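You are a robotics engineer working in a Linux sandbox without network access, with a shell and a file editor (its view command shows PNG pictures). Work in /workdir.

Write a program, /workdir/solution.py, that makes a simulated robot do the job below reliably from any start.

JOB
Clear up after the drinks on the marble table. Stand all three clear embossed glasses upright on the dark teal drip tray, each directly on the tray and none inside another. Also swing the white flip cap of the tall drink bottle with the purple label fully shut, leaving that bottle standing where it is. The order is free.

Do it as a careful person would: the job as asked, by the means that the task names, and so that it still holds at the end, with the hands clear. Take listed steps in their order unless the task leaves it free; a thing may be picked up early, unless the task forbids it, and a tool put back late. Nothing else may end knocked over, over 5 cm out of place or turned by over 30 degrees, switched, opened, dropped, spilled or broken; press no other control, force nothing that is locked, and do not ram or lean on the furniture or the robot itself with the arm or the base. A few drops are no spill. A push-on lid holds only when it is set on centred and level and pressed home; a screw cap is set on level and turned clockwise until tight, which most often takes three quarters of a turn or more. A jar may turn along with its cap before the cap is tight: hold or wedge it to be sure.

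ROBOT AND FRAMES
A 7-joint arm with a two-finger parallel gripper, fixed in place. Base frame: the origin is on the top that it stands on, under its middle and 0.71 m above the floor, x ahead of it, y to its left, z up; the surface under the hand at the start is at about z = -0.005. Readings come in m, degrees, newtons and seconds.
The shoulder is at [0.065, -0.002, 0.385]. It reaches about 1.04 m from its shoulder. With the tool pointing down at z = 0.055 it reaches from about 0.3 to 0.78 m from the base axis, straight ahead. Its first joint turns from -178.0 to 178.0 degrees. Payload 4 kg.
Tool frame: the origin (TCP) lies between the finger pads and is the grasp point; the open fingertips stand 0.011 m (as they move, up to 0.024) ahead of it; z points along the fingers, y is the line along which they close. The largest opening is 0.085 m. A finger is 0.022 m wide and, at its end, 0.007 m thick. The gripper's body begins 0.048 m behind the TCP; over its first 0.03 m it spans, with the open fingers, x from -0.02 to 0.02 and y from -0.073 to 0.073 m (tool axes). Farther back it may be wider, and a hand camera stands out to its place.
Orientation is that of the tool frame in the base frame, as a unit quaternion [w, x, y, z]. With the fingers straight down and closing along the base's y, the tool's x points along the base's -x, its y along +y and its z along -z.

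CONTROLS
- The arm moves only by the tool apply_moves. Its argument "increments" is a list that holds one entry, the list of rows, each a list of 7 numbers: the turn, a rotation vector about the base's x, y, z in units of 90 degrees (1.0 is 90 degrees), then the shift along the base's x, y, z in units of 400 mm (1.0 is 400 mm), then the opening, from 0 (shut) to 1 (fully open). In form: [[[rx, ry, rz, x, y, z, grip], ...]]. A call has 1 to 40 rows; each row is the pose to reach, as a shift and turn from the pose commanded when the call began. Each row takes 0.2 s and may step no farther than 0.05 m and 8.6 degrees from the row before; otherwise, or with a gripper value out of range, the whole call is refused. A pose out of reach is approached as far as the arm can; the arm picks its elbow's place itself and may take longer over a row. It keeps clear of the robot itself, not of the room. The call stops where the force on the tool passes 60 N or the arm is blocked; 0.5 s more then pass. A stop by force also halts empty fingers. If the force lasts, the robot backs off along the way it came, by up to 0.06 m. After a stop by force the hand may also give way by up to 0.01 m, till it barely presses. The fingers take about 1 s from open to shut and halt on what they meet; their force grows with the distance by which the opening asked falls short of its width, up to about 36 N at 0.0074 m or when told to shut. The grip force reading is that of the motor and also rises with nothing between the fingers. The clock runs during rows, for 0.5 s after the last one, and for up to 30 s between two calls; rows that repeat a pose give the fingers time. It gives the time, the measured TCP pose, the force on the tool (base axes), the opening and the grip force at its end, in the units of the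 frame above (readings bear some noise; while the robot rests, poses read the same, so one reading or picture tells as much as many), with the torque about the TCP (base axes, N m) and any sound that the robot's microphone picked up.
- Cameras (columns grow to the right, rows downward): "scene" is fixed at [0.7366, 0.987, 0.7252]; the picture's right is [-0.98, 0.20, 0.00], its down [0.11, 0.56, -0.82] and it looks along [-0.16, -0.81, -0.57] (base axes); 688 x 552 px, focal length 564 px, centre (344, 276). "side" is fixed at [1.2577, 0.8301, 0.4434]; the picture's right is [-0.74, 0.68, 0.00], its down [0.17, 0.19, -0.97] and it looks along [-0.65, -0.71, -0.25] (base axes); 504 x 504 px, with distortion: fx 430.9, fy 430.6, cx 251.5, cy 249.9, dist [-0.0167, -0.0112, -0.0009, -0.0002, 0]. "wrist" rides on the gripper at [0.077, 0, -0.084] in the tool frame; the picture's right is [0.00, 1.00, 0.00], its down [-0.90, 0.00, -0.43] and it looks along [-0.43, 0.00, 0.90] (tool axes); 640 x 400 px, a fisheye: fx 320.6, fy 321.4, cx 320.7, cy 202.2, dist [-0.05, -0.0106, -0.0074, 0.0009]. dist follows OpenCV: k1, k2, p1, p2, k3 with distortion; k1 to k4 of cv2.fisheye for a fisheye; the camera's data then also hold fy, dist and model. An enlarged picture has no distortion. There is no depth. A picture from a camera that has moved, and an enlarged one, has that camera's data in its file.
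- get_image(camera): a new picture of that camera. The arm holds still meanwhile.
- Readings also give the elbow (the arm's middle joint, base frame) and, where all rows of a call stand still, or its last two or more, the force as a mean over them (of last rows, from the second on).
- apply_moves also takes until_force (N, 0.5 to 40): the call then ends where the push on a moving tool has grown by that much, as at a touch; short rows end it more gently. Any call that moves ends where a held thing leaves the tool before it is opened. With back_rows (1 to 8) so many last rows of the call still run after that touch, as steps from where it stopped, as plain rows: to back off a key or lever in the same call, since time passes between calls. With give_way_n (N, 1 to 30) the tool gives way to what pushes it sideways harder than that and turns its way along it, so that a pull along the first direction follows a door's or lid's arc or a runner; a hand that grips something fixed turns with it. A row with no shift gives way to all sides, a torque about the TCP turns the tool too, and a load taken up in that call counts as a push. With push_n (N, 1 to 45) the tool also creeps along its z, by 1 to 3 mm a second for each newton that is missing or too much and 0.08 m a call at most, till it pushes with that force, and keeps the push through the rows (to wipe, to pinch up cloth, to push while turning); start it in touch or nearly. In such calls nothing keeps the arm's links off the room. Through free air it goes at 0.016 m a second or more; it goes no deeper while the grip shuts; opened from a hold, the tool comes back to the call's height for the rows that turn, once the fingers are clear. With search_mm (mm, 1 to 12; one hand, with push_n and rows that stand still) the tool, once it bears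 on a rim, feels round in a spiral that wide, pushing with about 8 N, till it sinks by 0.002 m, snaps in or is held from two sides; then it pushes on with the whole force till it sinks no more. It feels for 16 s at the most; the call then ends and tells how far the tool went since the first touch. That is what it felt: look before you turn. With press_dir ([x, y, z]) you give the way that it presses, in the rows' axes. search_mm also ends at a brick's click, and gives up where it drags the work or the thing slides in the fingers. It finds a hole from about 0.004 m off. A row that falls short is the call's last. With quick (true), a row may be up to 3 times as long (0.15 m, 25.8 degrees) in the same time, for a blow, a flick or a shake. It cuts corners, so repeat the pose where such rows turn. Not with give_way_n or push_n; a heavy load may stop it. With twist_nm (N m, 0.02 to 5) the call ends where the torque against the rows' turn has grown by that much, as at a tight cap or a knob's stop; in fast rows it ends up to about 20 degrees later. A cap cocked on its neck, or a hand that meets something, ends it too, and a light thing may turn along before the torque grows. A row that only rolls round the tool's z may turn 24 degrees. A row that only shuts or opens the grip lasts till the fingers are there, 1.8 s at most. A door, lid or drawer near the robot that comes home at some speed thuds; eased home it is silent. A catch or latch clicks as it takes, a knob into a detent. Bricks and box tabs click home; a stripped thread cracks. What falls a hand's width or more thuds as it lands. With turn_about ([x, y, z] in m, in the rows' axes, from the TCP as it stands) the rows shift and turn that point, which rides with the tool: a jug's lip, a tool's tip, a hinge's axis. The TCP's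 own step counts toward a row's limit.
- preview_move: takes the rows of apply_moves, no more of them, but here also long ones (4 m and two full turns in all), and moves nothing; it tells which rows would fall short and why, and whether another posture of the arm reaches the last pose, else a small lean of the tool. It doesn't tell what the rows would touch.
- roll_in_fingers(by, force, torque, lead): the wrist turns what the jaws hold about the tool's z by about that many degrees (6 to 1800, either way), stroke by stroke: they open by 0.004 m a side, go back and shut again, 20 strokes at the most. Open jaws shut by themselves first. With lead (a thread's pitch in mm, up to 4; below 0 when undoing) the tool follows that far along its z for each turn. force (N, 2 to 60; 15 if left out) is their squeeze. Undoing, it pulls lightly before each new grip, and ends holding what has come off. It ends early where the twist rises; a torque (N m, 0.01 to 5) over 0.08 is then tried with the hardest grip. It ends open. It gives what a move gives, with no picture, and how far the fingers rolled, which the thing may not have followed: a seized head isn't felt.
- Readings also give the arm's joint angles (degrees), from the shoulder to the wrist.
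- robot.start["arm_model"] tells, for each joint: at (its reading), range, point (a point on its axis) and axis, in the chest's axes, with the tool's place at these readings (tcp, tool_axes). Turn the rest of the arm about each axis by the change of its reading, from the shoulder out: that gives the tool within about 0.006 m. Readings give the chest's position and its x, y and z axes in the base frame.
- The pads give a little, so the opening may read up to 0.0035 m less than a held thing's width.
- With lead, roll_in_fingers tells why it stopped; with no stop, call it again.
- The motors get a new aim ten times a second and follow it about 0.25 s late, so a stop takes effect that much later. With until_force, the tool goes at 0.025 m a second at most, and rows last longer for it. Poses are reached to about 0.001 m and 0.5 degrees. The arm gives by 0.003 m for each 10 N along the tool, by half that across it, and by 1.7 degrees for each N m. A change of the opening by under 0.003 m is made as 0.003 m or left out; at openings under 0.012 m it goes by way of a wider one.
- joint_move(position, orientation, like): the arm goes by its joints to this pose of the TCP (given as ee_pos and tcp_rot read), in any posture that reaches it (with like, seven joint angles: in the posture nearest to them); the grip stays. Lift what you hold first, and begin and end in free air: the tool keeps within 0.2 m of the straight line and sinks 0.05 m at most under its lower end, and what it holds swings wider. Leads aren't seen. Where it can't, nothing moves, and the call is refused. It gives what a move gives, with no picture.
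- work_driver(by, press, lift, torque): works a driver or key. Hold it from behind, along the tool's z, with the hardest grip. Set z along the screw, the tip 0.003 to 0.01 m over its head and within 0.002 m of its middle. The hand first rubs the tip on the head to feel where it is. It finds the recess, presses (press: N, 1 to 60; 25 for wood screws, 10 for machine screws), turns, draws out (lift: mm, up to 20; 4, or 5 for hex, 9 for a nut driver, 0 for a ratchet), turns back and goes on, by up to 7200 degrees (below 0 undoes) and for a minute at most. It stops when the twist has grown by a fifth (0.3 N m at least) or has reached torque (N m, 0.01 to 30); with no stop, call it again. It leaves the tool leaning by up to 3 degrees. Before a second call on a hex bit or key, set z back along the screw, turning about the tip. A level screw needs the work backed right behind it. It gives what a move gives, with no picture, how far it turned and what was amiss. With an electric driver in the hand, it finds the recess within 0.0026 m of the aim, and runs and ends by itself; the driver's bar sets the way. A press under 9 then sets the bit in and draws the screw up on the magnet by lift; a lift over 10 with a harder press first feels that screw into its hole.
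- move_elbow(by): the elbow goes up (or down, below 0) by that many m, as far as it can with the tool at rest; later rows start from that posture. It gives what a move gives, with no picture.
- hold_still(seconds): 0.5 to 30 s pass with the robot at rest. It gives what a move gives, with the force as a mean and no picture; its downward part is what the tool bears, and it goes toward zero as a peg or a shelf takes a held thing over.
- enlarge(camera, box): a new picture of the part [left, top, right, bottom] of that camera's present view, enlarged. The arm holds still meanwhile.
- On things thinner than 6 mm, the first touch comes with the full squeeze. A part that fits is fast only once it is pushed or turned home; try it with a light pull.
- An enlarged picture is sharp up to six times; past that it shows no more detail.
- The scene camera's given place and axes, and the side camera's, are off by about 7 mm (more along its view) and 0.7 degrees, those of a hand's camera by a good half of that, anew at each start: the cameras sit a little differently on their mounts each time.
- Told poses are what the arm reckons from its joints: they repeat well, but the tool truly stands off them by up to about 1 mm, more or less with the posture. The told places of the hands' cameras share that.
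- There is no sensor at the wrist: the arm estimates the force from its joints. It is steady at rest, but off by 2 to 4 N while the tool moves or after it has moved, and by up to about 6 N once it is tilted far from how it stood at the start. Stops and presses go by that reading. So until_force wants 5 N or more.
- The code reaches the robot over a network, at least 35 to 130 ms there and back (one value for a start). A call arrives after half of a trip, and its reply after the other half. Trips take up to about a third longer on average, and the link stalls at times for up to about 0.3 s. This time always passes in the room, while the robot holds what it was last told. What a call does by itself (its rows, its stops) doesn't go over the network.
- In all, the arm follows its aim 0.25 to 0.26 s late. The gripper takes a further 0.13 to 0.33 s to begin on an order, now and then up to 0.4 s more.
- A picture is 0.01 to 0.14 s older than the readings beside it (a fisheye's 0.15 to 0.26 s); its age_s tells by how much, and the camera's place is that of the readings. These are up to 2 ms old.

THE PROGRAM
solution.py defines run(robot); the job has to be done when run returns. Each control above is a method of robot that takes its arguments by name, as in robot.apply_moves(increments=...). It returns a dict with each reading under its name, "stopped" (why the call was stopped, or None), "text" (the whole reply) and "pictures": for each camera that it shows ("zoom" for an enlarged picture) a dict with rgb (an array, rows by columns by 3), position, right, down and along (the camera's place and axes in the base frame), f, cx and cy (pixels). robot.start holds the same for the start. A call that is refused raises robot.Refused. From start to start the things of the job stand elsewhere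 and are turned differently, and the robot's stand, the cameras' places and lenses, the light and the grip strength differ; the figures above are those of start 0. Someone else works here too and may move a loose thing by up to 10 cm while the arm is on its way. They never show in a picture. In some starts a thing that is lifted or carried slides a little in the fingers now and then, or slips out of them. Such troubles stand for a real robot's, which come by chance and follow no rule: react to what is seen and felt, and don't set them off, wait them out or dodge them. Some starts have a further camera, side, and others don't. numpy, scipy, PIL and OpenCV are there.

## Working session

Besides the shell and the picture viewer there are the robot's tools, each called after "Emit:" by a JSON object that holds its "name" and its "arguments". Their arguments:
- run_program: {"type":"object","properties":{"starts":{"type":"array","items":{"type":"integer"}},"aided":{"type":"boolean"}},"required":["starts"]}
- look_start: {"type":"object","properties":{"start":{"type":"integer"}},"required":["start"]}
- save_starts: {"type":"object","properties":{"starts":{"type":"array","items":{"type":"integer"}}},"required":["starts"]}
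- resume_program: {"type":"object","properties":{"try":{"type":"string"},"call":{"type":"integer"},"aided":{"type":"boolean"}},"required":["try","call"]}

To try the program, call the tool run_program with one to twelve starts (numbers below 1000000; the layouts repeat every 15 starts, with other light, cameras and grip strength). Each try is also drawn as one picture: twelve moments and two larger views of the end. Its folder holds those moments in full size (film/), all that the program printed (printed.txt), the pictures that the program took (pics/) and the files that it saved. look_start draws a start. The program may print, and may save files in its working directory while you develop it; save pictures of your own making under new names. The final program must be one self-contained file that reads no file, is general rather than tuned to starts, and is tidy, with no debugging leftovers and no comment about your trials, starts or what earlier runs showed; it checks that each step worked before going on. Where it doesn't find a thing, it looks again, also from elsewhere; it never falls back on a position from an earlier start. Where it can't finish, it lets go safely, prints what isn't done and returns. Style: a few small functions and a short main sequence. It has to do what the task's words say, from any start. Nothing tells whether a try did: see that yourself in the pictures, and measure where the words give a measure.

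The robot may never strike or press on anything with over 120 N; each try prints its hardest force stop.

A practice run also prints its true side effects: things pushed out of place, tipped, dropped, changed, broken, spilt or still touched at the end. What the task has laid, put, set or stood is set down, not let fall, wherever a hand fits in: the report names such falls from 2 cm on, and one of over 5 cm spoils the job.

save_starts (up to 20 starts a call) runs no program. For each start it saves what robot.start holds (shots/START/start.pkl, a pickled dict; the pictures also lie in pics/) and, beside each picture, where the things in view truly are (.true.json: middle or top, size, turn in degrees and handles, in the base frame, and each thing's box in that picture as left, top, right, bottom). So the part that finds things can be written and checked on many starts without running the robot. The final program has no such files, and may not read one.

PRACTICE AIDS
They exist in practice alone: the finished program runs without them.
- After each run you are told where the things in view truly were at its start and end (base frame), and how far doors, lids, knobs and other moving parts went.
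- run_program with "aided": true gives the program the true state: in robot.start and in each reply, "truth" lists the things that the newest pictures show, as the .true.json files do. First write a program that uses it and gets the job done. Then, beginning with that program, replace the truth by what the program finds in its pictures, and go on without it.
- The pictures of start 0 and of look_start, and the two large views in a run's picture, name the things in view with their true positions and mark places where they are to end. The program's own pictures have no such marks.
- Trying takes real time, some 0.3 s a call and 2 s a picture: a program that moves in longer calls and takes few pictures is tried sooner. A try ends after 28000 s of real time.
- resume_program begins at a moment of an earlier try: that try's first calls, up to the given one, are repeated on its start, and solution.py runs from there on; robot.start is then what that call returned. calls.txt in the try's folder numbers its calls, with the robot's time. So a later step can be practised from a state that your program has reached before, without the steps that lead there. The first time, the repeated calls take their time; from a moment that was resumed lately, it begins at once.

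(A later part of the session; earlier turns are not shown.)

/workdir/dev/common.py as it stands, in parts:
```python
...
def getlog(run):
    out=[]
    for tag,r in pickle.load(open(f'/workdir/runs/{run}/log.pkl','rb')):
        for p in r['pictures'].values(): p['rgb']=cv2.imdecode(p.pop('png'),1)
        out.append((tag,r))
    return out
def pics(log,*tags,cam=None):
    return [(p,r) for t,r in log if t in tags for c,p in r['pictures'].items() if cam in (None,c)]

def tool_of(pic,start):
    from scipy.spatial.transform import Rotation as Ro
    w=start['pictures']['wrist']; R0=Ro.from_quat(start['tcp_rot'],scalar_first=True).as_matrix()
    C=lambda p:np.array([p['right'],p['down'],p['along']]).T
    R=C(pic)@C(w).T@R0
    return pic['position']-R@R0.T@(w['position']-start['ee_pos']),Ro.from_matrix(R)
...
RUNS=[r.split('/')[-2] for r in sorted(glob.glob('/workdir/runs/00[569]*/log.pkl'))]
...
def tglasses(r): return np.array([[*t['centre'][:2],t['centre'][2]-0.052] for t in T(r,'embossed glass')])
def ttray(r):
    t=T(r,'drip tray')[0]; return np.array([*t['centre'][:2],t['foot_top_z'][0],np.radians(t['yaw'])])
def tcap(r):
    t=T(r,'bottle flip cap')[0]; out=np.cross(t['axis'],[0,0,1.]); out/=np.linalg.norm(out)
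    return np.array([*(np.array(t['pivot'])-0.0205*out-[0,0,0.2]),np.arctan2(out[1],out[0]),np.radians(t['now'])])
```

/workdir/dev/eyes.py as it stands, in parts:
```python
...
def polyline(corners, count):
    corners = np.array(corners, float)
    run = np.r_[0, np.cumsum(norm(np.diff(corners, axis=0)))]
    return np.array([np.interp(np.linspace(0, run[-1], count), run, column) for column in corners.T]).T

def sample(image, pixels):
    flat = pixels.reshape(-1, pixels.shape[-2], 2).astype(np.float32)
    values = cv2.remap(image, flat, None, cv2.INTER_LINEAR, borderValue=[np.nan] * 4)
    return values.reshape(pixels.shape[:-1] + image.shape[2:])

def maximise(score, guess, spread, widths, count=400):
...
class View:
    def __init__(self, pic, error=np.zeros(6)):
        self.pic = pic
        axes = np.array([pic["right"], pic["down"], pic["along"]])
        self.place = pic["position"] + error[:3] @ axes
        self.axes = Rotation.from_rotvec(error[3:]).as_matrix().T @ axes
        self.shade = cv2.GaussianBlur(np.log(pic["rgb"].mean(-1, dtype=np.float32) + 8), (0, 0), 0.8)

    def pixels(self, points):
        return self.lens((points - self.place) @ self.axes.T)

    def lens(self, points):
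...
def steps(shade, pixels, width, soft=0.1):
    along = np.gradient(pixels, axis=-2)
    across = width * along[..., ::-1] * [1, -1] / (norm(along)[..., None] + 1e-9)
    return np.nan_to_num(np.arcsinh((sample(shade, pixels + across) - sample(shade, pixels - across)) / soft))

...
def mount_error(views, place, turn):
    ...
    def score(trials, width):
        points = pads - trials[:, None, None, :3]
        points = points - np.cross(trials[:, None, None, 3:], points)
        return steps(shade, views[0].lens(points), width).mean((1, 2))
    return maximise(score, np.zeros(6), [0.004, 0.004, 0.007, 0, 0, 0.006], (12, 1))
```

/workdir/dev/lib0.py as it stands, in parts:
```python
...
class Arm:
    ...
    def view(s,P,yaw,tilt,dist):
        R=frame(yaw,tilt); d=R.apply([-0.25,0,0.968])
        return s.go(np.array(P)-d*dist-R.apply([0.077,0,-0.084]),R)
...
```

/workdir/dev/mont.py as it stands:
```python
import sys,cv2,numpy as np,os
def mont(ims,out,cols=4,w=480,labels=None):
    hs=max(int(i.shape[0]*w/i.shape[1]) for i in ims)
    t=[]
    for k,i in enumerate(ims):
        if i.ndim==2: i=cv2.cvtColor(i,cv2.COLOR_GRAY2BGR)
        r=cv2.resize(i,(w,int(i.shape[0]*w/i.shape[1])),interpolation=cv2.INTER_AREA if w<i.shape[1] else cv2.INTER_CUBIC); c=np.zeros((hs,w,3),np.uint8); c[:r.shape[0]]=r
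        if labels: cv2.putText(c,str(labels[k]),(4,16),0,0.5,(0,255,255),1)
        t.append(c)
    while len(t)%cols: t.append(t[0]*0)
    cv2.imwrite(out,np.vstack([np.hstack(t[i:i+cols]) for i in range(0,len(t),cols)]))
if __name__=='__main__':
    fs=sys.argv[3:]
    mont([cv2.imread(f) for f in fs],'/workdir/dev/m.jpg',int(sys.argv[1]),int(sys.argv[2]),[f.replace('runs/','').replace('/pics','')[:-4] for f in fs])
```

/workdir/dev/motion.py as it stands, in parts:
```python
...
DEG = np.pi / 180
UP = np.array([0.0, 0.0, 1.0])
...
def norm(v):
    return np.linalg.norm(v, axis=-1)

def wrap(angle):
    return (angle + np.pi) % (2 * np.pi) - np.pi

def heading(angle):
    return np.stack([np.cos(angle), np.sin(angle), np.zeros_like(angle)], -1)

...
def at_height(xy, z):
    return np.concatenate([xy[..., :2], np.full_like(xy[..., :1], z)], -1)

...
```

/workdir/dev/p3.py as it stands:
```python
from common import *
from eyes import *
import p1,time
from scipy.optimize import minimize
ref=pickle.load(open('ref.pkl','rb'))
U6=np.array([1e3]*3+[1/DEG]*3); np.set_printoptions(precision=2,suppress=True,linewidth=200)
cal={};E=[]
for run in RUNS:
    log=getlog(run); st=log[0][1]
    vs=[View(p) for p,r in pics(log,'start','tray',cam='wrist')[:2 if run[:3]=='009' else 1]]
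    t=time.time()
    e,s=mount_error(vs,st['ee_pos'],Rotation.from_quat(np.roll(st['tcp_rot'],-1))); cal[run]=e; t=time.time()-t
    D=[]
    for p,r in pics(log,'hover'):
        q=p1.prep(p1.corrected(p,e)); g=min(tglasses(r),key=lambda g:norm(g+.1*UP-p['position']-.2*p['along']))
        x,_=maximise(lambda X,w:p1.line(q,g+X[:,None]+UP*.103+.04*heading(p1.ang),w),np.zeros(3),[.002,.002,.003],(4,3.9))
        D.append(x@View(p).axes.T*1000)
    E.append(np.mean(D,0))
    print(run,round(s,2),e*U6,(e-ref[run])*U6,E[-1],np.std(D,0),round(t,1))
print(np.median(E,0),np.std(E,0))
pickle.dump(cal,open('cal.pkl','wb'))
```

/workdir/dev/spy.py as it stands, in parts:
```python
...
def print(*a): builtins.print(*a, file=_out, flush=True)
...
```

```bash
cd /workdir/dev && sed -i 's/across = width \* along\[..., ::-1\] \* \[1, -1\]/across = width * along[..., ::-1] * [-1, 1]/' eyes.py && python3 p3.py
```

```text
005_start0 2.42 [ 0.88  0.53  2.09  0.    0.   -0.45] [-0.03  1.62  0.16 -0.03  0.13 -0.3 ] [0.05 1.26 1.84] [0.53 0.27 3.08] 0.1
005_start14 2.2 [ 1.7  -3.39  5.65 -0.    0.   -0.29] [ 0.67  0.02  3.13 -0.06 -0.03 -0.26] [0.8  0.69 1.34] [0.13 0.4  0.57] 0.0
006_start1 2.32 [ 1.65  4.24  7.52  0.    0.   -0.11] [ 0.95 -0.33 -1.63 -0.26 -0.13 -0.03] [0.1  0.39 0.23] [0.37 0.2  1.97] 0.0
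006_start2 2.25 [-0.89 -1.92  5.73  0.    0.    0.2 ] [-0.35  0.23  1.64 -0.1  -0.03  0.15] [-0.31 -0.28 -0.2 ] [0.85 1.43 4.5 ] 0.0
006_start3 2.16 [3.52 0.41 5.47 0.   0.   0.03] [-0.51 -0.12  1.41 -0.27 -0.24  0.1 ] [-1.35  0.85 -0.02] [0.39 0.71 0.89] 0.0
006_start4 2.15 [ 4.09 -0.66 -4.48 -0.    0.    0.65] [ 3.91  1.32  0.55  0.19 -0.56  0.95] [1.69 0.39 1.12] [0.36 0.39 1.65] 0.0
006_start5 2.09 [-1.19  1.28  4.94  0.    0.    0.4 ] [ 0.46  0.98  2.24  0.17  0.11 -0.19] [0.42 0.35 1.68] [0.65 0.38 0.16] 0.0
006_start6 2.33 [-0.73 -0.72  9.55  0.    0.    0.71] [ 2.27  1.64 -1.33  0.   -0.47 -0.05] [ 0.04  0.1  -1.8 ] [1.26 2.29 2.17] 0.0
006_start7 2.21 [ 2.32 -2.02 -4.13  0.    0.   -0.04] [ 0.93 -1.98  3.17 -0.69 -0.32  0.04] [-0.36  1.52  2.14] [0.78 0.69 0.34] 0.0
006_start8 2.38 [ 0.71  2.31 10.03  0.    0.   -0.24] [ 1.78  1.23  2.63 -0.   -0.4   0.18] [0.25 1.39 3.13] [0.47 0.48 1.6 ] 0.0
009_start10 2.01 [-1.42  1.41 -6.02  0.    0.    0.34] [-1.74  0.84  3.27  0.2   0.36  0.23] [0.07 0.05 1.72] [0.49 0.46 3.57] 0.0
009_start11 2.23 [ 1.85  4.34 -0.46  0.    0.    0.21] [-2.05  1.48  0.92  0.34  0.12  0.47] [-1.39  0.43  0.06] [0.64 0.22 0.38] 0.0
009_start12 2.17 [-4.08 -0.85  5.1   0.    0.   -0.3 ] [ 1.91  1.03  0.35 -0.07 -0.3  -0.21] [0.34 1.28 1.47] [0.16 0.42 2.96] 0.0
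009_start13 2.18 [-2.38  2.89 -5.5   0.    0.    0.56] [ 2.18  2.49 -1.78  0.73 -0.54  0.15] [ 0.28 -0.42  0.5 ] [0.66 0.31 2.69] 0.0
009_start15 2.11 [  1.64   1.97 -10.29   0.     0.     0.46] [ 0.57 -0.41  2.02 -0.33  0.09 -0.01] [1.05 1.1  0.59] [0.25 0.68 0.75] 0.0
009_start16 2.23 [2.94 6.37 0.48 0.   0.   0.24] [-0.36  0.67  1.36  0.07 -0.1  -0.15] [-0.78  0.44  2.15] [0.07 0.38 1.24] 0.1
009_start17 2.06 [1.58 3.87 1.2  0.   0.   0.06] [ 0.64 -0.07  1.27 -0.11 -0.07 -0.01] [0.36 1.42 3.94] [0.43 1.46 7.65] 0.1
009_start19 2.26 [ 4.38  2.06  4.66  0.    0.   -0.19] [-1.34  2.02  1.29  0.01  0.01 -0.31] [-1.62  1.91  1.09] [0.34 0.17 1.32] 0.0
009_start21 2.21 [ 0.03  2.57  3.27  0.    0.   -0.36] [ 1.91  2.01  1.48  0.2  -0.53 -0.02] [-0.76 -0.38  0.41] [0.52 2.02 2.18] 0.0
009_start23 2.13 [0.62 2.83 1.8  0.   0.   0.33] [ 1.28 -0.07  2.34  0.12 -0.47  0.34] [-1.04 -0.47  5.13] [1.1  1.27 4.99] 0.0
009_start27 2.1 [2.28 1.68 3.39 0.   0.   0.68] [-0.29  0.49 -0.06 -0.09  0.11  0.29] [-0.06  0.61  1.59] [0.81 0.26 2.11] 0.0
009_start9 2.05 [ 3.67 -1.44  0.64  0.    0.    0.37] [ 1.86  1.92  2.48  0.37 -0.53  0.28] [-0.35  0.45  2.75] [0.67 0.35 2.09] 0.0
[0.04 0.44 1.4 ] [0.79 0.67 1.47]
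```

```bash
cd /workdir/dev && python3 - <<'E'
s=open('eyes.py').read()
s=s.replace('''error=np.zeros(6)):''','''error=np.zeros(3)):''').replace('''        axes = np.array([pic["right"], pic["down"], pic["along"]])
        self.place = pic["position"] + error[:3] @ axes
        self.axes = Rotation.from_rotvec(error[3:]).as_matrix().T @ axes
''','''        self.axes = np.array([pic["right"], pic["down"], pic["along"]])
        self.place = pic["position"] + error @ self.axes
''').replace('0.0425','0.043').replace('''        points = pads - trials[:, None, None, :3]
        points = points - np.cross(trials[:, None, None, 3:], points)
        return steps(shade, views[0].lens(points), width).mean((1, 2))
    return maximise(score, np.zeros(6), [0.004, 0.004, 0.007, 0, 0, 0.006], (12, 1))''','''        return steps(shade, views[0].lens(pads - trials[:, None, None]), width).mean((1, 2))
    return maximise(score, np.zeros(3), [0.005, 0.005, 0.009], (12, 1))''')
s+='''
def plane(middle, half, step):
    ticks = np.arange(-half, half + step / 2, step)
    return middle + np.stack(np.meshgrid(ticks, ticks, 0, indexing="ij"), -1)[:, :, 0]

def match(field, step, offsets, weights):
    cells = np.round(offsets[:, :2] / step).astype(int)
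    half = abs(cells).max()
    kernel = np.zeros((2 * half + 1,) * 2, complex)
    np.add.at(kernel, tuple((half - cells).T), np.conj(weights) / len(weights))
    return fftconvolve(np.nan_to_num(field), kernel, "same").real

ROUND = np.linspace(0, 2 * np.pi, 180, endpoint=False)
def rim_map(view, points, step, sigma=0.0015, soft=0.03, radius=0.04):
    shade = sample(view.shade, view.pixels(points))
    s = sigma / step
    xx, yy, xy = (ndimage.gaussian_filter(shade, s, order, truncate=3) for order in ((2, 0), (0, 2), (1, 1)))
    lines = (xx - yy + 2j * xy) * s * s
    return match(lines / (abs(lines) + soft), step, radius * heading(ROUND), np.exp(2j * ROUND))
'''
open('eyes.py','w').write(s)
E
cat > cache.py <<'E'
from common import *
from eyes import *
import time,sys
np.set_printoptions(precision=2,suppress=True,linewidth=200); np.seterr(all='ignore')
def opened(run):
    log=getlog(run); st=log[0][1]
    vs=[View(p) for p,r in pics(log,'start','tray',cam='wrist')[:2 if run[:3]=='009' else 1]]
    e,s=mount_error(vs,st['ee_pos'],Rotation.from_quat(np.roll(st['tcp_rot'],-1)))
    return log,e
V,U=np.mgrid[:400,:640]
MASK=((np.hypot(U-320.7,V-202.2)<312)&(V<np.interp(abs(U-320),[0,50,60,100,260],[225,225,285,285,385])))
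def masked(v):
    v.shade[~MASK]=np.nan; return v
E
cat > p4.py <<'E'
from cache import *
from mont import mont
ims=[]
for run in RUNS:
    log,e=opened(run); t=time.time()
    ps=pics(log,'survey'); G=tglasses(ps[-1][1])
    step=0.002; P=plane(np.array([0.2,0,0.098]),0.9,step)[280:]
    maps=np.array([ndimage.maximum_filter(rim_map(masked(View(p,e)),P,step,sigma=0.0018),7) for p,r in ps])
    S=np.sort(maps,0)[::-1]; tot=S[:2].mean(0)
    near=np.min([norm(P[...,:2]-g[:2]) for g in G],0)
    idx=[np.unravel_index(norm(P[...,:2]-g[:2]).argmin(),tot.shape) for g in G]
    f=np.unravel_index((tot*(near>0.06)).argmax(),tot.shape)
    print(run,*[S[:3,i,j] for i,j in idx],'false',S[:3,f[0],f[1]],P[f][:2],round(time.time()-t,1),flush=True)
    ims.append(np.clip(tot*500,0,255).astype(np.uint8)[::-1,::-1])
mont(ims[:12],'m.jpg',4,480,RUNS)
E
python3 p4.py
```

```text
005_start0 [0.72 0.64 0.42] [0.72 0.54 0.54] [0.75 0.71 0.6 ] false [0.37 0.34 0.28] [-0.06  0.17] 0.9
005_start14 [0.71 0.58 0.36] [0.68 0.4  0.38] [0.66 0.41 0.29] false [0.29 0.24 0.01] [0.64 0.03] 0.8
006_start1 [0.75 0.46 0.41] [0.56 0.46 0.41] [0.68 0.6  0.58] false [0.34 0.33 0.13] [-0.06  0.16] 0.8
006_start2 [0.71 0.66 0.53] [0.65 0.63 0.51] [0.64 0.52 0.37] false [0.35 0.34 0.12] [-0.07  0.16] 0.7
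006_start3 [0.56 0.53 0.43] [0.66 0.48 0.43] [0.61 0.59 0.29] false [0.32 0.28 0.04] [ 0.41 -0.46] 0.8
006_start4 [0.78 0.31 0.22] [0.52 0.46 0.45] [0.72 0.69 0.32] false [0.34 0.17 0.11] [ 0.82 -0.06] 0.8
006_start5 [0.61 0.   0.  ] [0.71 0.64 0.32] [0.71 0.65 0.51] false [0.36 0.3  0.24] [-0.06  0.16] 0.8
006_start6 [0.71 0.64 0.47] [0.69 0.57 0.41] [0.64 0.43 0.22] false [0.34 0.33 0.12] [-0.07  0.16] 0.8
006_start7 [0.69 0.46 0.31] [0.69 0.63 0.4 ] [0.75 0.5  0.35] false [0.34 0.24 0.05] [0.68 0.42] 0.7
006_start8 [0.68 0.45 0.29] [0.61 0.43 0.34] [0.56 0.5  0.34] false [0.28 0.27 0.18] [-0.07  0.17] 0.8
009_start10 [0.65 0.52 0.41] [0.72 0.65 0.48] [0.66 0.61 0.36] false [0.3  0.25 0.05] [ 0.4  -0.42] 0.8
009_start11 [0.69 0.61 0.47] [0.77 0.74 0.52] [0.79 0.56 0.38] false [0.46 0.27 0.07] [0.7  0.34] 0.8
009_start12 [0.65 0.57 0.38] [0.71 0.54 0.44] [0.64 0.5  0.44] false [0.33 0.31 0.14] [-0.07  0.17] 0.8
009_start13 [0.6 0.  0. ] [0.67 0.67 0.36] [0.71 0.1  0.  ] false [0.31 0.3  0.23] [-0.07  0.17] 0.8
009_start15 [0.69 0.66 0.4 ] [0.73 0.54 0.51] [0.72 0.71 0.6 ] false [0.33 0.33 0.07] [-0.07  0.16] 0.7
009_start16 [0.74 0.48 0.43] [0.56 0.46 0.43] [0.7  0.62 0.54] false [0.33 0.3  0.12] [-0.07  0.17] 0.7
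009_start17 [0.68 0.58 0.46] [0.61 0.61 0.46] [0.59 0.48 0.31] false [0.32 0.31 0.22] [-0.06  0.16] 0.7
009_start19 [0.7  0.44 0.29] [0.67 0.65 0.23] [0.7  0.43 0.23] false [0.32 0.31 0.11] [ 0.82 -0.06] 0.7
009_start21 [0.75 0.66 0.41] [0.71 0.45 0.38] [0.57 0.38 0.26] false [0.34 0.33 0.19] [-0.06  0.17] 0.7
009_start23 [0.62 0.41 0.34] [0.75 0.59 0.23] [0.7  0.69 0.36] false [0.36 0.35 0.28] [-0.06  0.17] 0.8
009_start27 [0.6  0.57 0.45] [0.66 0.55 0.49] [0.6  0.58 0.45] false [0.25 0.24 0.11] [ 0.85 -0.21] 0.8
009_start9 [0.7  0.68 0.43] [0.6  0.59 0.49] [0.7  0.7  0.39] false [0.31 0.24 0.03] [ 0.39 -0.45] 0.8
```

View /workdir/dev/m.jpg

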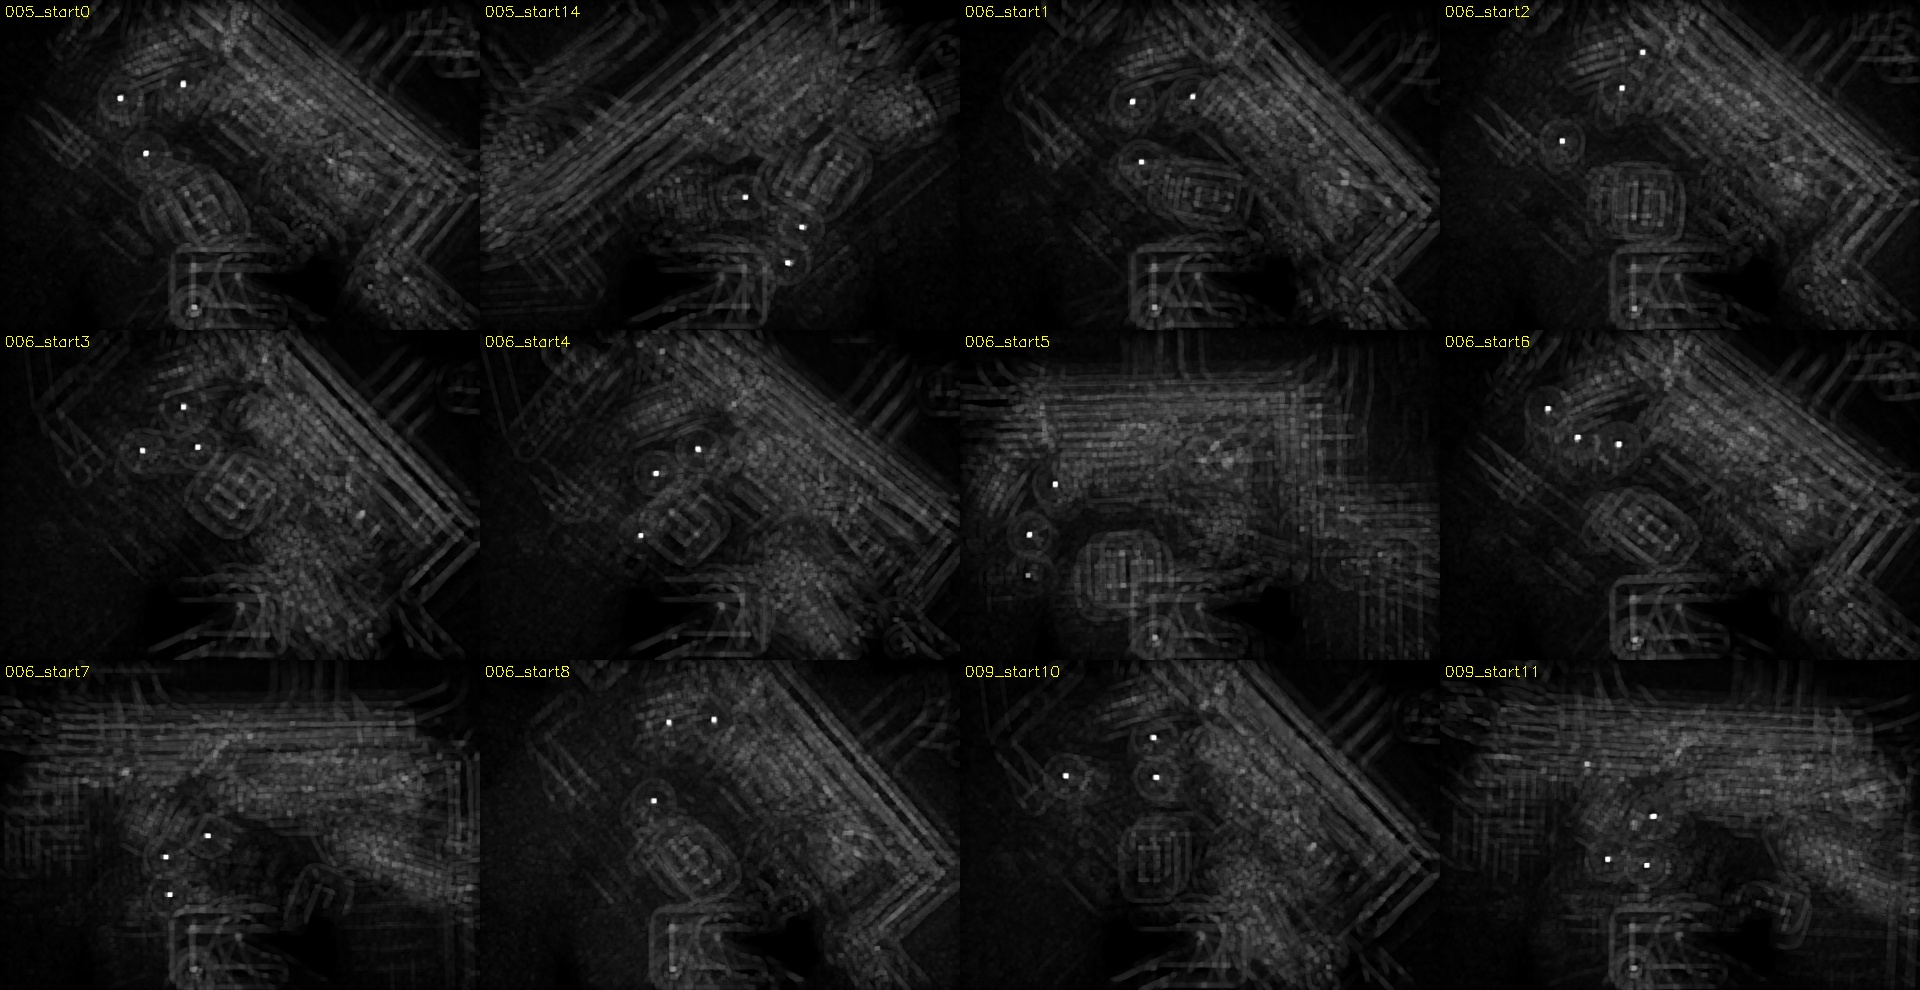

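```bash
cd /workdir/dev && cat > p5.py <<'E'
from cache import *
def fine(v,g,sigma,radius,soft):
    best=(-1,)
    for dz in np.arange(-.008,.0081,.001):
        P=plane(g+UP*(.103+dz),.06,.001); m=rim_map(v,P,.001,sigma,soft,radius); k=np.unravel_index(m.argmax(),m.shape)
        best=max(best,(m[k],tuple(P[k]-UP*.103)))
    return [best[0],*((np.array(best[1])-g)*1000)]
data={}
for run in RUNS:
    log,e=opened(run)
    for tag,cam in(('hover','wrist'),('pre','wrist'),('tray','wrist'),('tray','zoom')):
        for p,r in pics(log,tag,cam=cam)[-1 if tag=='tray' else 0:]:
            v=View(p,e); v.pic={k:x for k,x in p.items() if k!='rgb'}; G=tglasses(r)
            if tag=='tray': gs=[g for g in G if norm(g[:2]-ttray(r)[:2])<.1]
            else:
                pos,_=tool_of(p,log[0][1]); gs=[g for g in G if norm(g[:2]-pos[:2])<.05]
            for g in gs: data.setdefault((tag,cam),[]).append((v,g))
for sigma,radius,soft in((.001,.04,.03),(.0015,.04,.03),(.0015,.04,.06),(.002,.04,.03)):
    print(sigma,radius,soft)
    for k,items in data.items():
        A=np.array([fine(v,g,sigma,radius,soft) for v,g in items])
        print('  ',k,len(A),'score',np.percentile(A[:,0],[0,10,50,100]),'mean',A[:,1:].mean(0),'sd',A[:,1:].std(0),'max',abs(A[:,1:]).max(0),flush=True)
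E
time python3 p5.py
```

```text
0.001 0.04 0.03
   ('hover', 'wrist') 88 score [0.57 0.69 0.78 0.84] mean [-0.85  0.09 -0.48] sd [1.08 0.98 1.99] max [4. 2. 7.]
   ('tray', 'wrist') 66 score [0.31 0.37 0.46 0.61] mean [-1.52  0.15 -0.79] sd [2.11 1.55 4.19] max [9. 6. 8.]
   ('tray', 'zoom') 66 score [0.42 0.49 0.6  0.8 ] mean [-1.45 -0.64 -1.65] sd [1.44 1.61 3.4 ] max [5. 4. 8.]
   ('pre', 'wrist') 46 score [0.41 0.54 0.64 0.7 ] mean [-1.13 -0.65  0.85] sd [4.62 4.02 2.13] max [31. 27.  6.]
0.0015 0.04 0.03
   ('hover', 'wrist') 88 score [0.6  0.73 0.83 0.88] mean [-0.81  0.13 -0.43] sd [1.02 1.01 1.97] max [4. 2. 7.]
   ('tray', 'wrist') 66 score [0.33 0.44 0.54 0.67] mean [-1.52 -0.05  1.15] sd [2.36 1.66 4.4 ] max [9. 6. 8.]
   ('tray', 'zoom') 66 score [0.41 0.49 0.6  0.83] mean [-1.52 -0.83 -0.53] sd [1.57 1.78 3.2 ] max [5. 4. 8.]
   ('pre', 'wrist') 46 score [0.47 0.57 0.67 0.73] mean [-1.22 -0.7   0.8 ] sd [4.63 4.04 2.49] max [31. 27.  7.]
0.0015 0.04 0.06
   ('hover', 'wrist') 88 score [0.52 0.64 0.72 0.79] mean [-0.81  0.15 -0.42] sd [1.02 1.04 1.99] max [4. 2. 7.]
   ('tray', 'wrist') 66 score [0.26 0.34 0.43 0.56] mean [-1.52 -0.03  0.98] sd [2.36 1.63 4.3 ] max [9. 6. 8.]
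   ('tray', 'zoom') 66 score [0.33 0.42 0.51 0.74] mean [-1.58 -0.64 -0.77] sd [1.59 1.76 3.14] max [5. 4. 8.]
   ('pre', 'wrist') 46 score [0.41 0.51 0.61 0.67] mean [-1.24 -0.72  0.76] sd [4.64 4.03 2.39] max [31. 27.  7.]
0.002 0.04 0.03
   ('hover', 'wrist') 88 score [0.59 0.73 0.83 0.88] mean [-0.8   0.14 -0.61] sd [1.04 1.   2.07] max [3. 2. 7.]
   ('tray', 'wrist') 66 score [0.32 0.43 0.56 0.74] mean [-1.86 -0.23  1.74] sd [2.48 1.83 5.21] max [9. 7. 8.]
   ('tray', 'zoom') 66 score [0.38 0.49 0.61 0.81] mean [-1.77 -1.03  0.71] sd [1.82 1.62 4.4 ] max [5. 5. 8.]
   ('pre', 'wrist') 46 score [0.48 0.58 0.67 0.73] mean [-1.11 -0.72  0.89] sd [4.51 3.89 2.57] max [30. 26.  8.]
real	0m46.284s
user	0m46.320s
sys	0m0.160s
```

```bash
cd /workdir/dev && cat > v4.py <<'E'
from cache import *
from mont import mont
acc=[]
for run in RUNS:
    log,e=opened(run)
    for p,r in pics(log,'tray',cam='zoom')[:1]:
        v=View(p,e); t=ttray(r); P=plane(np.zeros(3),.15,.00025)
        W=t[:3]+.012*UP+P[...,:1]*heading(t[3])+P[...,1:2]*heading(t[3]+90*DEG)
        acc.append(sample(v.shade,v.pixels(W)))
ims=[]
for a in [np.nanmean(acc,0),acc[-3]]:
    im=cv2.cvtColor(np.clip((a-2.6)*110,0,255).astype(np.uint8),8)
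    im[::40,::4]=(0,0,200); im[::4,::40]=(0,0,200); ims.append(im[:,150:1050])
mont(ims,'m.jpg',2,900)
E
python3 v4.py
```

```text
(no output)
```

View /workdir/dev/m.jpg

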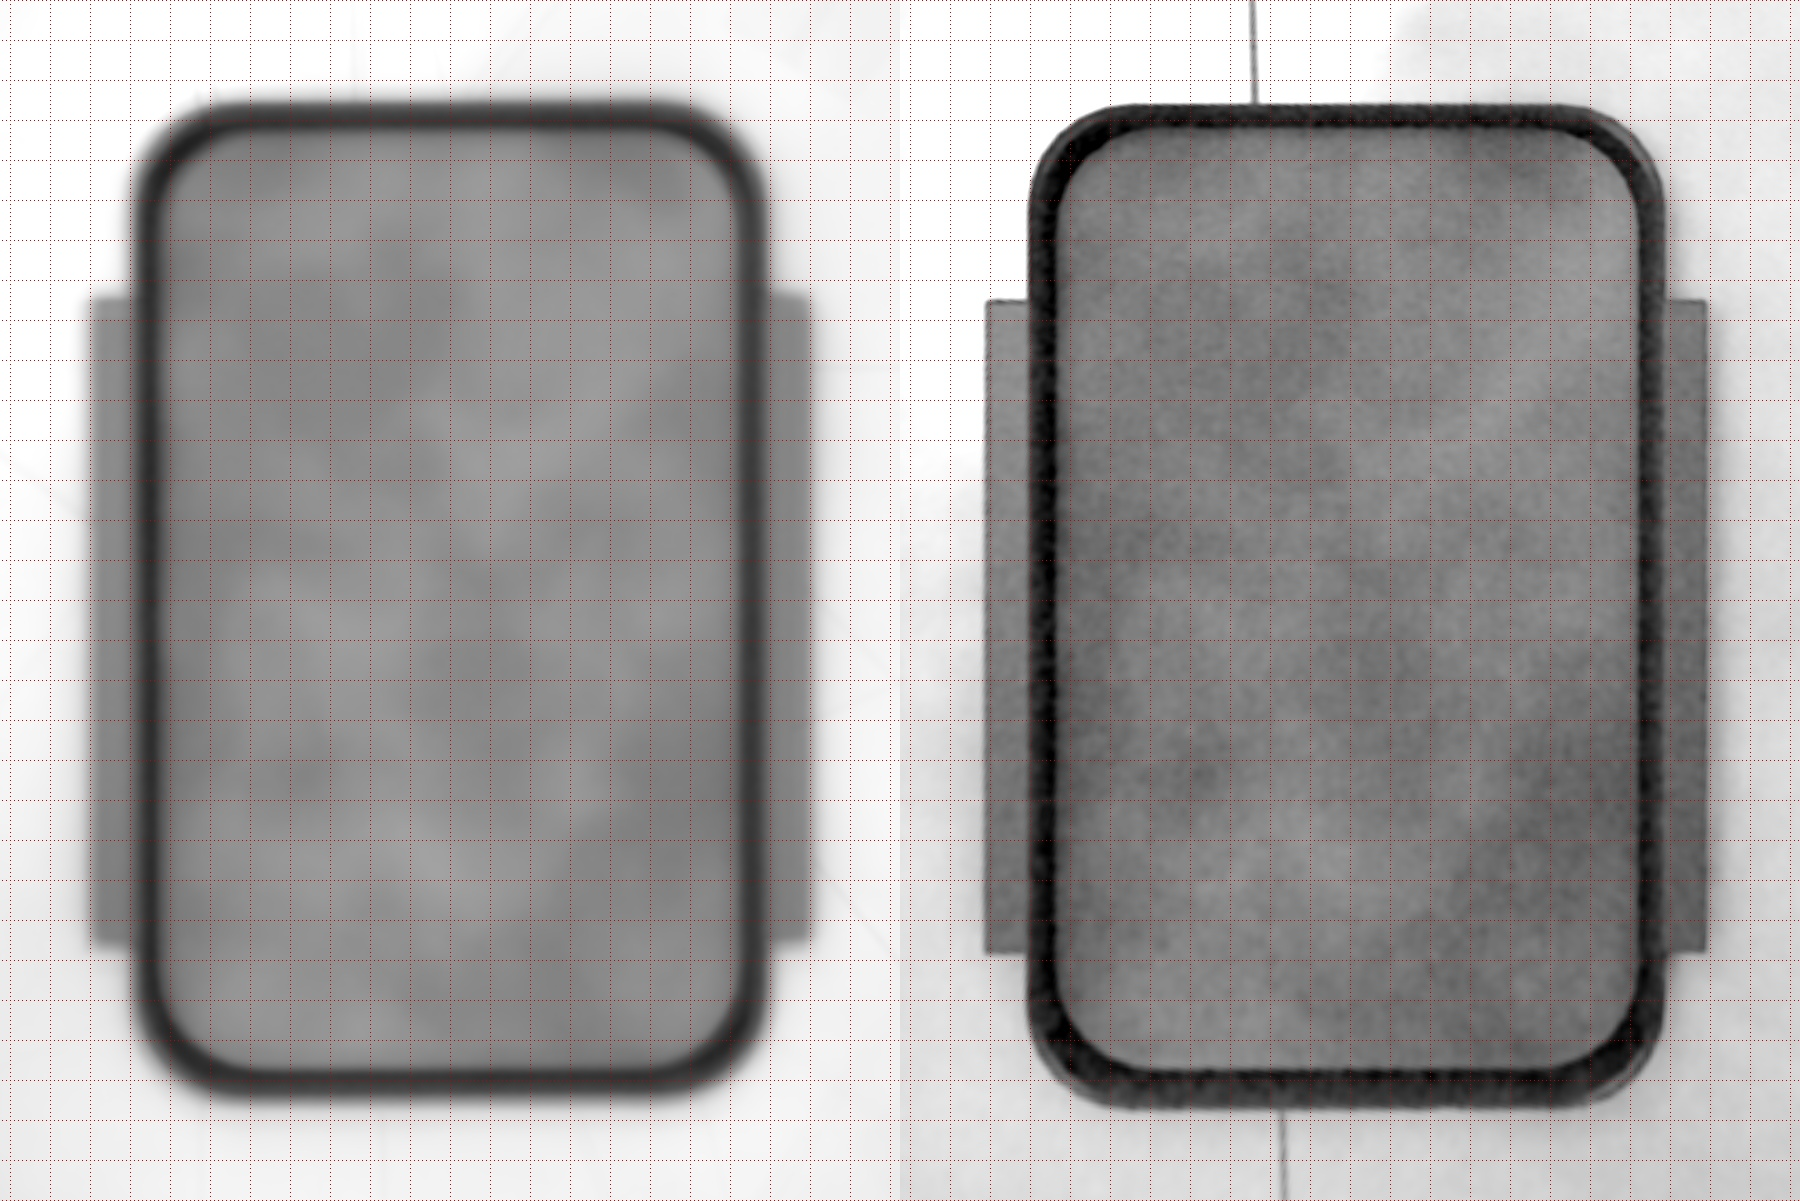

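```bash
cd /workdir/dev && cat >> eyes.py <<'E'

TRAY_SIDE = [(0.125, 0), (0.125, 0.055), (0.121, 0.067), (0.112, 0.0755), (0.1, 0.079), (0.081, 0.079), (0.081, 0.09)]
TRAY_HALF = np.r_[TRAY_SIDE, np.multiply(TRAY_SIDE[::-1], [-1, 1])]
TRAY_EDGE = at_height(polyline([*TRAY_HALF, *-TRAY_HALF[1:]], 160), 0.012)

def placed(points, poses):
    """points (n,3), poses (...,4) -> (...,n,3)"""
    poses = poses[..., None, :]
    x, y, z = points[..., :1], points[..., 1:2], points[..., 2:]
    return poses[..., :3] + x * heading(poses[..., 3]) + y * heading(poses[..., 3] + 90 * DEG) + z * UP

def search_tray(views, points, step):
    edges = []
    for view in views:
        shade = sample(view.shade, view.pixels(points))
        slope = ndimage.gaussian_filter(shade, 1, (1, 0), truncate=2) + 1j * ndimage.gaussian_filter(shade, 1, (0, 1), truncate=2)
        edges.append(slope / (abs(slope) + 0.1))
    field = np.nansum(edges, 0) / (np.isfinite(edges).sum(0) + 0.3)
    best = (0,)
    for yaw in np.arange(0, 180, 5) * DEG:
        edge = placed(TRAY_EDGE, np.array([0, 0, 0, yaw]))
        out = np.gradient(edge, axis=0) @ [-1j, 1, 0]
        scores = match(field, step, edge, out / abs(out))
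        best = max(best, (scores.max(), *points.reshape(-1, 3)[scores.argmax()] - 0.012 * UP, yaw))
    return np.array(best[1:]), best[0]

def fit_tray(views, guess, zs=0.004):
    score = lambda trials, width: np.mean([-steps(v.shade, v.pixels(placed(TRAY_EDGE, trials)), width * v.pic['f'] / norm(v.place - guess[:3]), 0.3).mean(-1) for v in views], 0)
    return maximise(score, guess, [0.004, 0.004, zs, 0.04], (0.006, 0.002))
E
cat > p6.py <<'E'
from cache import *
def err(a,r):
    d=a-ttray(r); return np.r_[d[:3]*1000,wrap(2*d[3])/2/DEG]
R={}
for run in RUNS:
    log,e=opened(run); t=time.time()
    ps=pics(log,'survey'); vs=[masked(View(p,e)) for p,r in ps]
    P=plane(np.array([0.2,0,0.007]),0.9,0.004)[140:]
    a,s=search_tray(vs,P,0.004); t=time.time()-t
    P2=P.copy(); P2[norm(P-a[:3])<.17]=np.nan; a2,s2=search_tray(vs,P2,0.004)
    b,sb=fit_tray(vs,a); R.setdefault('survey',[]).append([sb,*err(b,ps[-1][1])])
    print(run,round(s,2),err(a,ps[-1][1]),'false',round(s2,2),a2,round(t,1),flush=True)
    for tag,cam in(('tray','wrist'),('tray','zoom'),('held','wrist')):
        for i,(p,r) in enumerate(pics(log,tag,cam=cam)):
            v=View(p,e); tr=ttray(r)
            if tag=='held' and norm(tool_of(p,log[0][1])[0][:2]-tr[:2])>.14: continue
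            a,s=search_tray([v],plane(tr[:3]+[.03,.02,.012],.3,.004),.004)
            b,sb=fit_tray([v],a,0 if tag=='held' else .004); R.setdefault((tag,cam,i==0),[]).append([sb,*err(b,r),s])
for k,A in R.items():
    A=np.array(A); print(k,len(A),'score',np.percentile(A[:,0],[0,10,50,100]),'mean',A[:,1:5].mean(0),'sd',A[:,1:5].std(0),'max',abs(A[:,1:5]).max(0),A[:,-1].min())
E
time python3 p6.py; sed -n 1,30p ../runs/009_start11/calls.txt | cut -c1-150
```

```text
005_start0 0.61 [ 3. -8.  0. -1.] false 0.2 [ 0.98 -0.18 -0.01  0.87] 0.4
005_start14 0.64 [ 1.  0. -5. -2.] false 0.22 [-0.   -0.03 -0.01  0.  ] 0.3
006_start1 0.65 [ 3. -1.  0.  0.] false 0.18 [ 0.92 -0.32 -0.01  0.87] 0.3
006_start2 0.65 [-4. -2. -4. -1.] false 0.2 [ 0.5  -0.74 -0.01  0.87] 0.4
006_start3 0.58 [-3.  1.  2. -3.] false 0.22 [ 0.47 -0.77 -0.01  0.7 ] 0.3
006_start4 0.62 [ 1.  0. -5.  0.] false 0.21 [ 0.03 -0.05 -0.01  1.57] 0.3
006_start5 0.57 [-1. -7. -2. -1.] false 0.2 [ 0.88  0.15 -0.01  1.57] 0.3
006_start6 0.61 [ 0. -2.  4.  3.] false 0.19 [ 0.04  0.06 -0.01  1.57] 0.3
006_start7 0.37 [-3.  4.  1.  2.] false 0.21 [ 0.89 -0.62 -0.01  1.57] 0.3
006_start8 0.6 [-2. -3.  2.  0.] false 0.18 [-0.02  0.1  -0.01  0.09] 0.3
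009_start10 0.63 [ 4.  0. -4.  0.] false 0.24 [ 0.45 -0.74 -0.01  0.79] 0.3
009_start11 0.36 [ 2. -3.  1.  2.] false 0.22 [ 0.85 -0.7  -0.01  1.57] 0.3
009_start12 0.59 [ 2. -3.  2. -2.] false 0.19 [ 0.38 -0.82 -0.01  0.87] 0.3
009_start13 0.54 [-1.  2. -4.  1.] false 0.2 [ 0.88 -0.18 -0.01  1.57] 0.3
009_start15 0.66 [-5. -4.  0. -1.] false 0.2 [ 0.98 -0.17 -0.01  0.87] 0.3
009_start16 0.65 [-1.  3. -3.  0.] false 0.18 [ 0.93 -0.31 -0.01  0.87] 0.3
009_start17 0.62 [ 0. -6.  1. -1.] false 0.2 [ 0.99 -0.18 -0.01  0.79] 0.3
009_start19 0.65 [-3.  0. -4.  0.] false 0.22 [ 0.85 -0.28 -0.01  0.96] 0.3
009_start21 0.58 [ 4.  2. -3. -2.] false 0.18 [ 0.55 -0.75 -0.01  0.96] 0.3
009_start23 0.55 [ 6. -3. -5.  0.] false 0.19 [ 0.44 -0.78 -0.01  0.79] 0.3
009_start27 0.61 [ 2.  1. -5.  3.] false 0.21 [ 0.03 -0.06 -0.01  1.48] 0.3
009_start9 0.61 [3. 2. 2. 1.] false 0.22 [ 0.45 -0.75 -0.01  0.7 ] 0.3
survey 22 score [0.02 0.03 0.07 0.15] mean [ 6.19 -8.    2.47  0.09] sd [16.34 17.91 10.76  0.61] max [33.7  31.19 38.43  1.46] -1.4622974649607186
('tray', 'wrist', True) 22 score [0.34 0.39 0.45 0.53] mean [12.19  3.04 23.89  0.1 ] sd [21.05 14.86 10.43  0.46] max [37.08 28.65 35.89  1.19] 0.5610221254920257
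('tray', 'wrist', False) 88 score [0.08 0.16 0.31 0.51] mean [ 8.48  2.29 17.44 -0.13] sd [21.2  18.94 12.52  1.54] max [56.28 42.55 37.12  7.49] 0.39428858382477316
('tray', 'zoom', True) 22 score [0.41 0.43 0.51 0.62] mean [10.48 -4.1  16.53  0.17] sd [18.45 14.25  8.22  0.41] max [33.65 29.93 29.54  0.73] 0.5588725600277256
('tray', 'zoom', False) 88 score [-0.03  0.21  0.38  0.6 ] mean [ 5.47  2.08 12.98 -0.06] sd [17.85 18.22 10.74  1.55] max [38.09 70.7  39.66  8.12] 0.3779185539242227
('held', 'wrist', True) 22 score [0.12 0.17 0.36 0.53] mean [-3.06 -5.29 -0.   -0.05] sd [16.86 26.85  0.    5.65] max [49.34 92.54  0.   18.31] 0.29269749111781496
('held', 'wrist', False) 44 score [0.1  0.17 0.28 0.51] mean [-12.38  -3.13  -0.     1.19] sd [20.91 23.63  0.    4.72] max [58.44 48.83  0.   13.03] 0.24337590009520443
1 2.6 s apply_moves
2 2.6 s get_image
3 5.4 s apply_moves
4 5.4 s get_image
5 7.4 s apply_moves
6 7.5 s get_image
7 9.7 s apply_moves
8 9.7 s get_image
9 13.2 s apply_moves
10 13.3 s get_image
11 15.7 s apply_moves
12 15.8 s get_image
13 18.9 s apply_moves
14 18.9 s get_image
15 21.3 s apply_moves
16 21.4 s get_image
17 24.8 s apply_moves
18 24.9 s get_image
19 29.4 s apply_moves
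20 29.5 s get_image
21 29.6 s enlarge
22 31.6 s apply_moves
23 31.6 s get_image
24 31.7 s enlarge
25 34.1 s apply_moves
26 35.5 s apply_moves
27 35.6 s get_image
28 37.1 s apply_moves
29 38.4 s apply_moves
30 40.3 s apply_moves
real	1m12.827s
user	1m12.922s
sys	0m0.328s
```

```bash
cd /workdir/dev && sed -i 's/np.mean(\[-steps/np.mean([steps/' eyes.py && python3 p6.py | tail -7
```

```text
survey 22 score [0.14 0.33 0.44 0.6 ] mean [-0.54  0.09 -2.4   0.14] sd [1.97 1.72 2.85 0.33] max [3.77 3.61 7.57 0.75] -0.6108974431420757
('tray', 'wrist', True) 22 score [1.63 1.73 1.81 1.95] mean [-1.28  0.48 -1.8   0.1 ] sd [1.41 1.81 1.23 0.4 ] max [4.96 4.47 3.71 0.89] 0.5610221254920257
('tray', 'wrist', False) 88 score [1.13 1.24 1.5  1.85] mean [-0.99  0.35 -1.69  0.04] sd [1.54 1.88 1.64 0.45] max [4.49 5.99 4.31 1.04] 0.39428858382477316
('tray', 'zoom', True) 22 score [1.72 1.8  1.85 1.91] mean [-0.73 -0.16  0.92  0.17] sd [1.26 1.84 1.29 0.35] max [4.7  4.16 3.57 0.72] 0.5588725600277256
('tray', 'zoom', False) 88 score [1.16 1.28 1.51 1.87] mean [-0.6  -0.2   1.11  0.07] sd [1.34 1.86 1.94 0.48] max [4.3  5.24 6.42 1.13] 0.3779185539242227
('held', 'wrist', True) 22 score [0.79 0.88 1.15 1.4 ] mean [-1.11 -0.5  -0.    0.49] sd [2.1  2.11 0.   0.91] max [8.99 8.29 0.   2.53] 0.29269749111781496
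('held', 'wrist', False) 44 score [0.69 0.77 0.92 1.22] mean [-0.76 -0.6  -0.    0.3 ] sd [1.27 1.7  0.   0.9 ] max [2.9  4.26 0.   3.31] 0.24337590009520443
```

```bash
cd /workdir/dev && cat > v5.py <<'E'
from cache import *
from mont import mont
ims=[];acc=[]
for run in RUNS:
    log,e=opened(run); ps=pics(log,'survey')
    grey=np.median(np.concatenate([p['rgb'][MASK][::7] for p,r in ps]),0); c=[]
    for p,r in ps:
        v=View(p,e); b=tcap(r); d=v.place-b[:3]; az=np.arctan2(d[1],d[0])
        A,Z=np.meshgrid(np.linspace(-1.3,1.3,120),np.arange(.22,0,-.0005))
        W=b[:3]+.0345*heading(az+A)+Z[...,None]*UP
        im=(p['rgb']/np.median(p['rgb'][MASK],0)*100).astype(np.float32); im[~MASK]=np.nan
        s=sample(im,v.pixels(W))
        if np.isfinite(s[100:]).all() and norm(d[:2])>.15: c.append((norm(d),s))
    print(run,grey,len(c),end=' | ')
    c.sort(key=lambda x:x[0]); acc+=[x[1] for x in c]; ims+=[x[1] for x in c[:2]]
m=np.nanmean(acc,0); ims=[m]+ims
mont([np.clip(np.nan_to_num(i)[...,::-1]*1.4,0,255).astype(np.uint8) for i in ims],'m.jpg',15,120)
print()
for k in range(100,440,10): print(round(.22-k*.0005,3),m[k:k+10,30:90].mean((0,1)).round())
E
python3 v5.py
```

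```text
005_start0 [119. 127. 137.] 3 | 005_start14 [94. 95. 96.] 2 | 006_start1 [108. 103. 101.] 4 | 006_start2 [113. 116. 119.] 3 | 006_start3 [109. 117. 124.] 2 | 006_start4 [120. 121. 120.] 4 | 006_start5 [90. 96. 99.] 2 | 006_start6 [115. 112. 110.] 3 | 006_start7 [101. 102. 102.] 2 | 006_start8 [113. 112. 112.] 3 | 009_start10 [109. 108. 108.] 3 | 009_start11 [96. 98. 98.] 2 | 009_start12 [113. 114. 113.] 4 | 009_start13 [ 96.  98. 101.] 3 | 009_start15 [ 98.  97. 100.] 3 | 009_start16 [ 97. 102. 107.] 4 | 009_start17 [ 98. 106. 113.] 3 | 009_start19 [111. 112. 112.] 4 | 009_start21 [103. 102. 103.] 3 | 009_start23 [94. 94. 93.] 3 | 009_start27 [108. 116. 123.] 4 | 009_start9 [116. 112. 109.] 2 | 
0.17 [97. 93. 84.]
0.165 [117. 111. 102.]
0.16 [110. 101.  94.]
0.155 [103.  94.  88.]
0.15 [104.  94.  88.]
0.145 [117. 109. 101.]
0.14 [124. 116. 107.]
0.135 [108.  97.  92.]
0.13 [86. 70. 71.]
0.125 [81. 64. 66.]
0.12 [89. 72. 74.]
0.115 [93. 77. 78.]
0.11 [90. 74. 75.]
0.105 [84. 67. 69.]
0.1 [84. 69. 70.]
0.095 [100.  89.  85.]
0.09 [114. 105.  98.]
0.085 [115. 107.  99.]
0.08 [117. 110. 101.]
0.075 [120. 114. 104.]
0.07 [119. 113. 103.]
0.065 [121. 114. 103.]
0.06 [122. 112. 100.]
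0.055 [117. 102.  88.]
0.05 [112.  93.  79.]
0.045 [114.  98.  85.]
0.04 [117. 106.  95.]
0.035 [111. 103.  94.]
0.03 [98. 89. 84.]
0.025 [89. 80. 76.]
0.02 [89. 81. 77.]
0.015 [89. 84. 80.]
0.01 [85. 82. 80.]
0.005 [82. 81. 80.]
```

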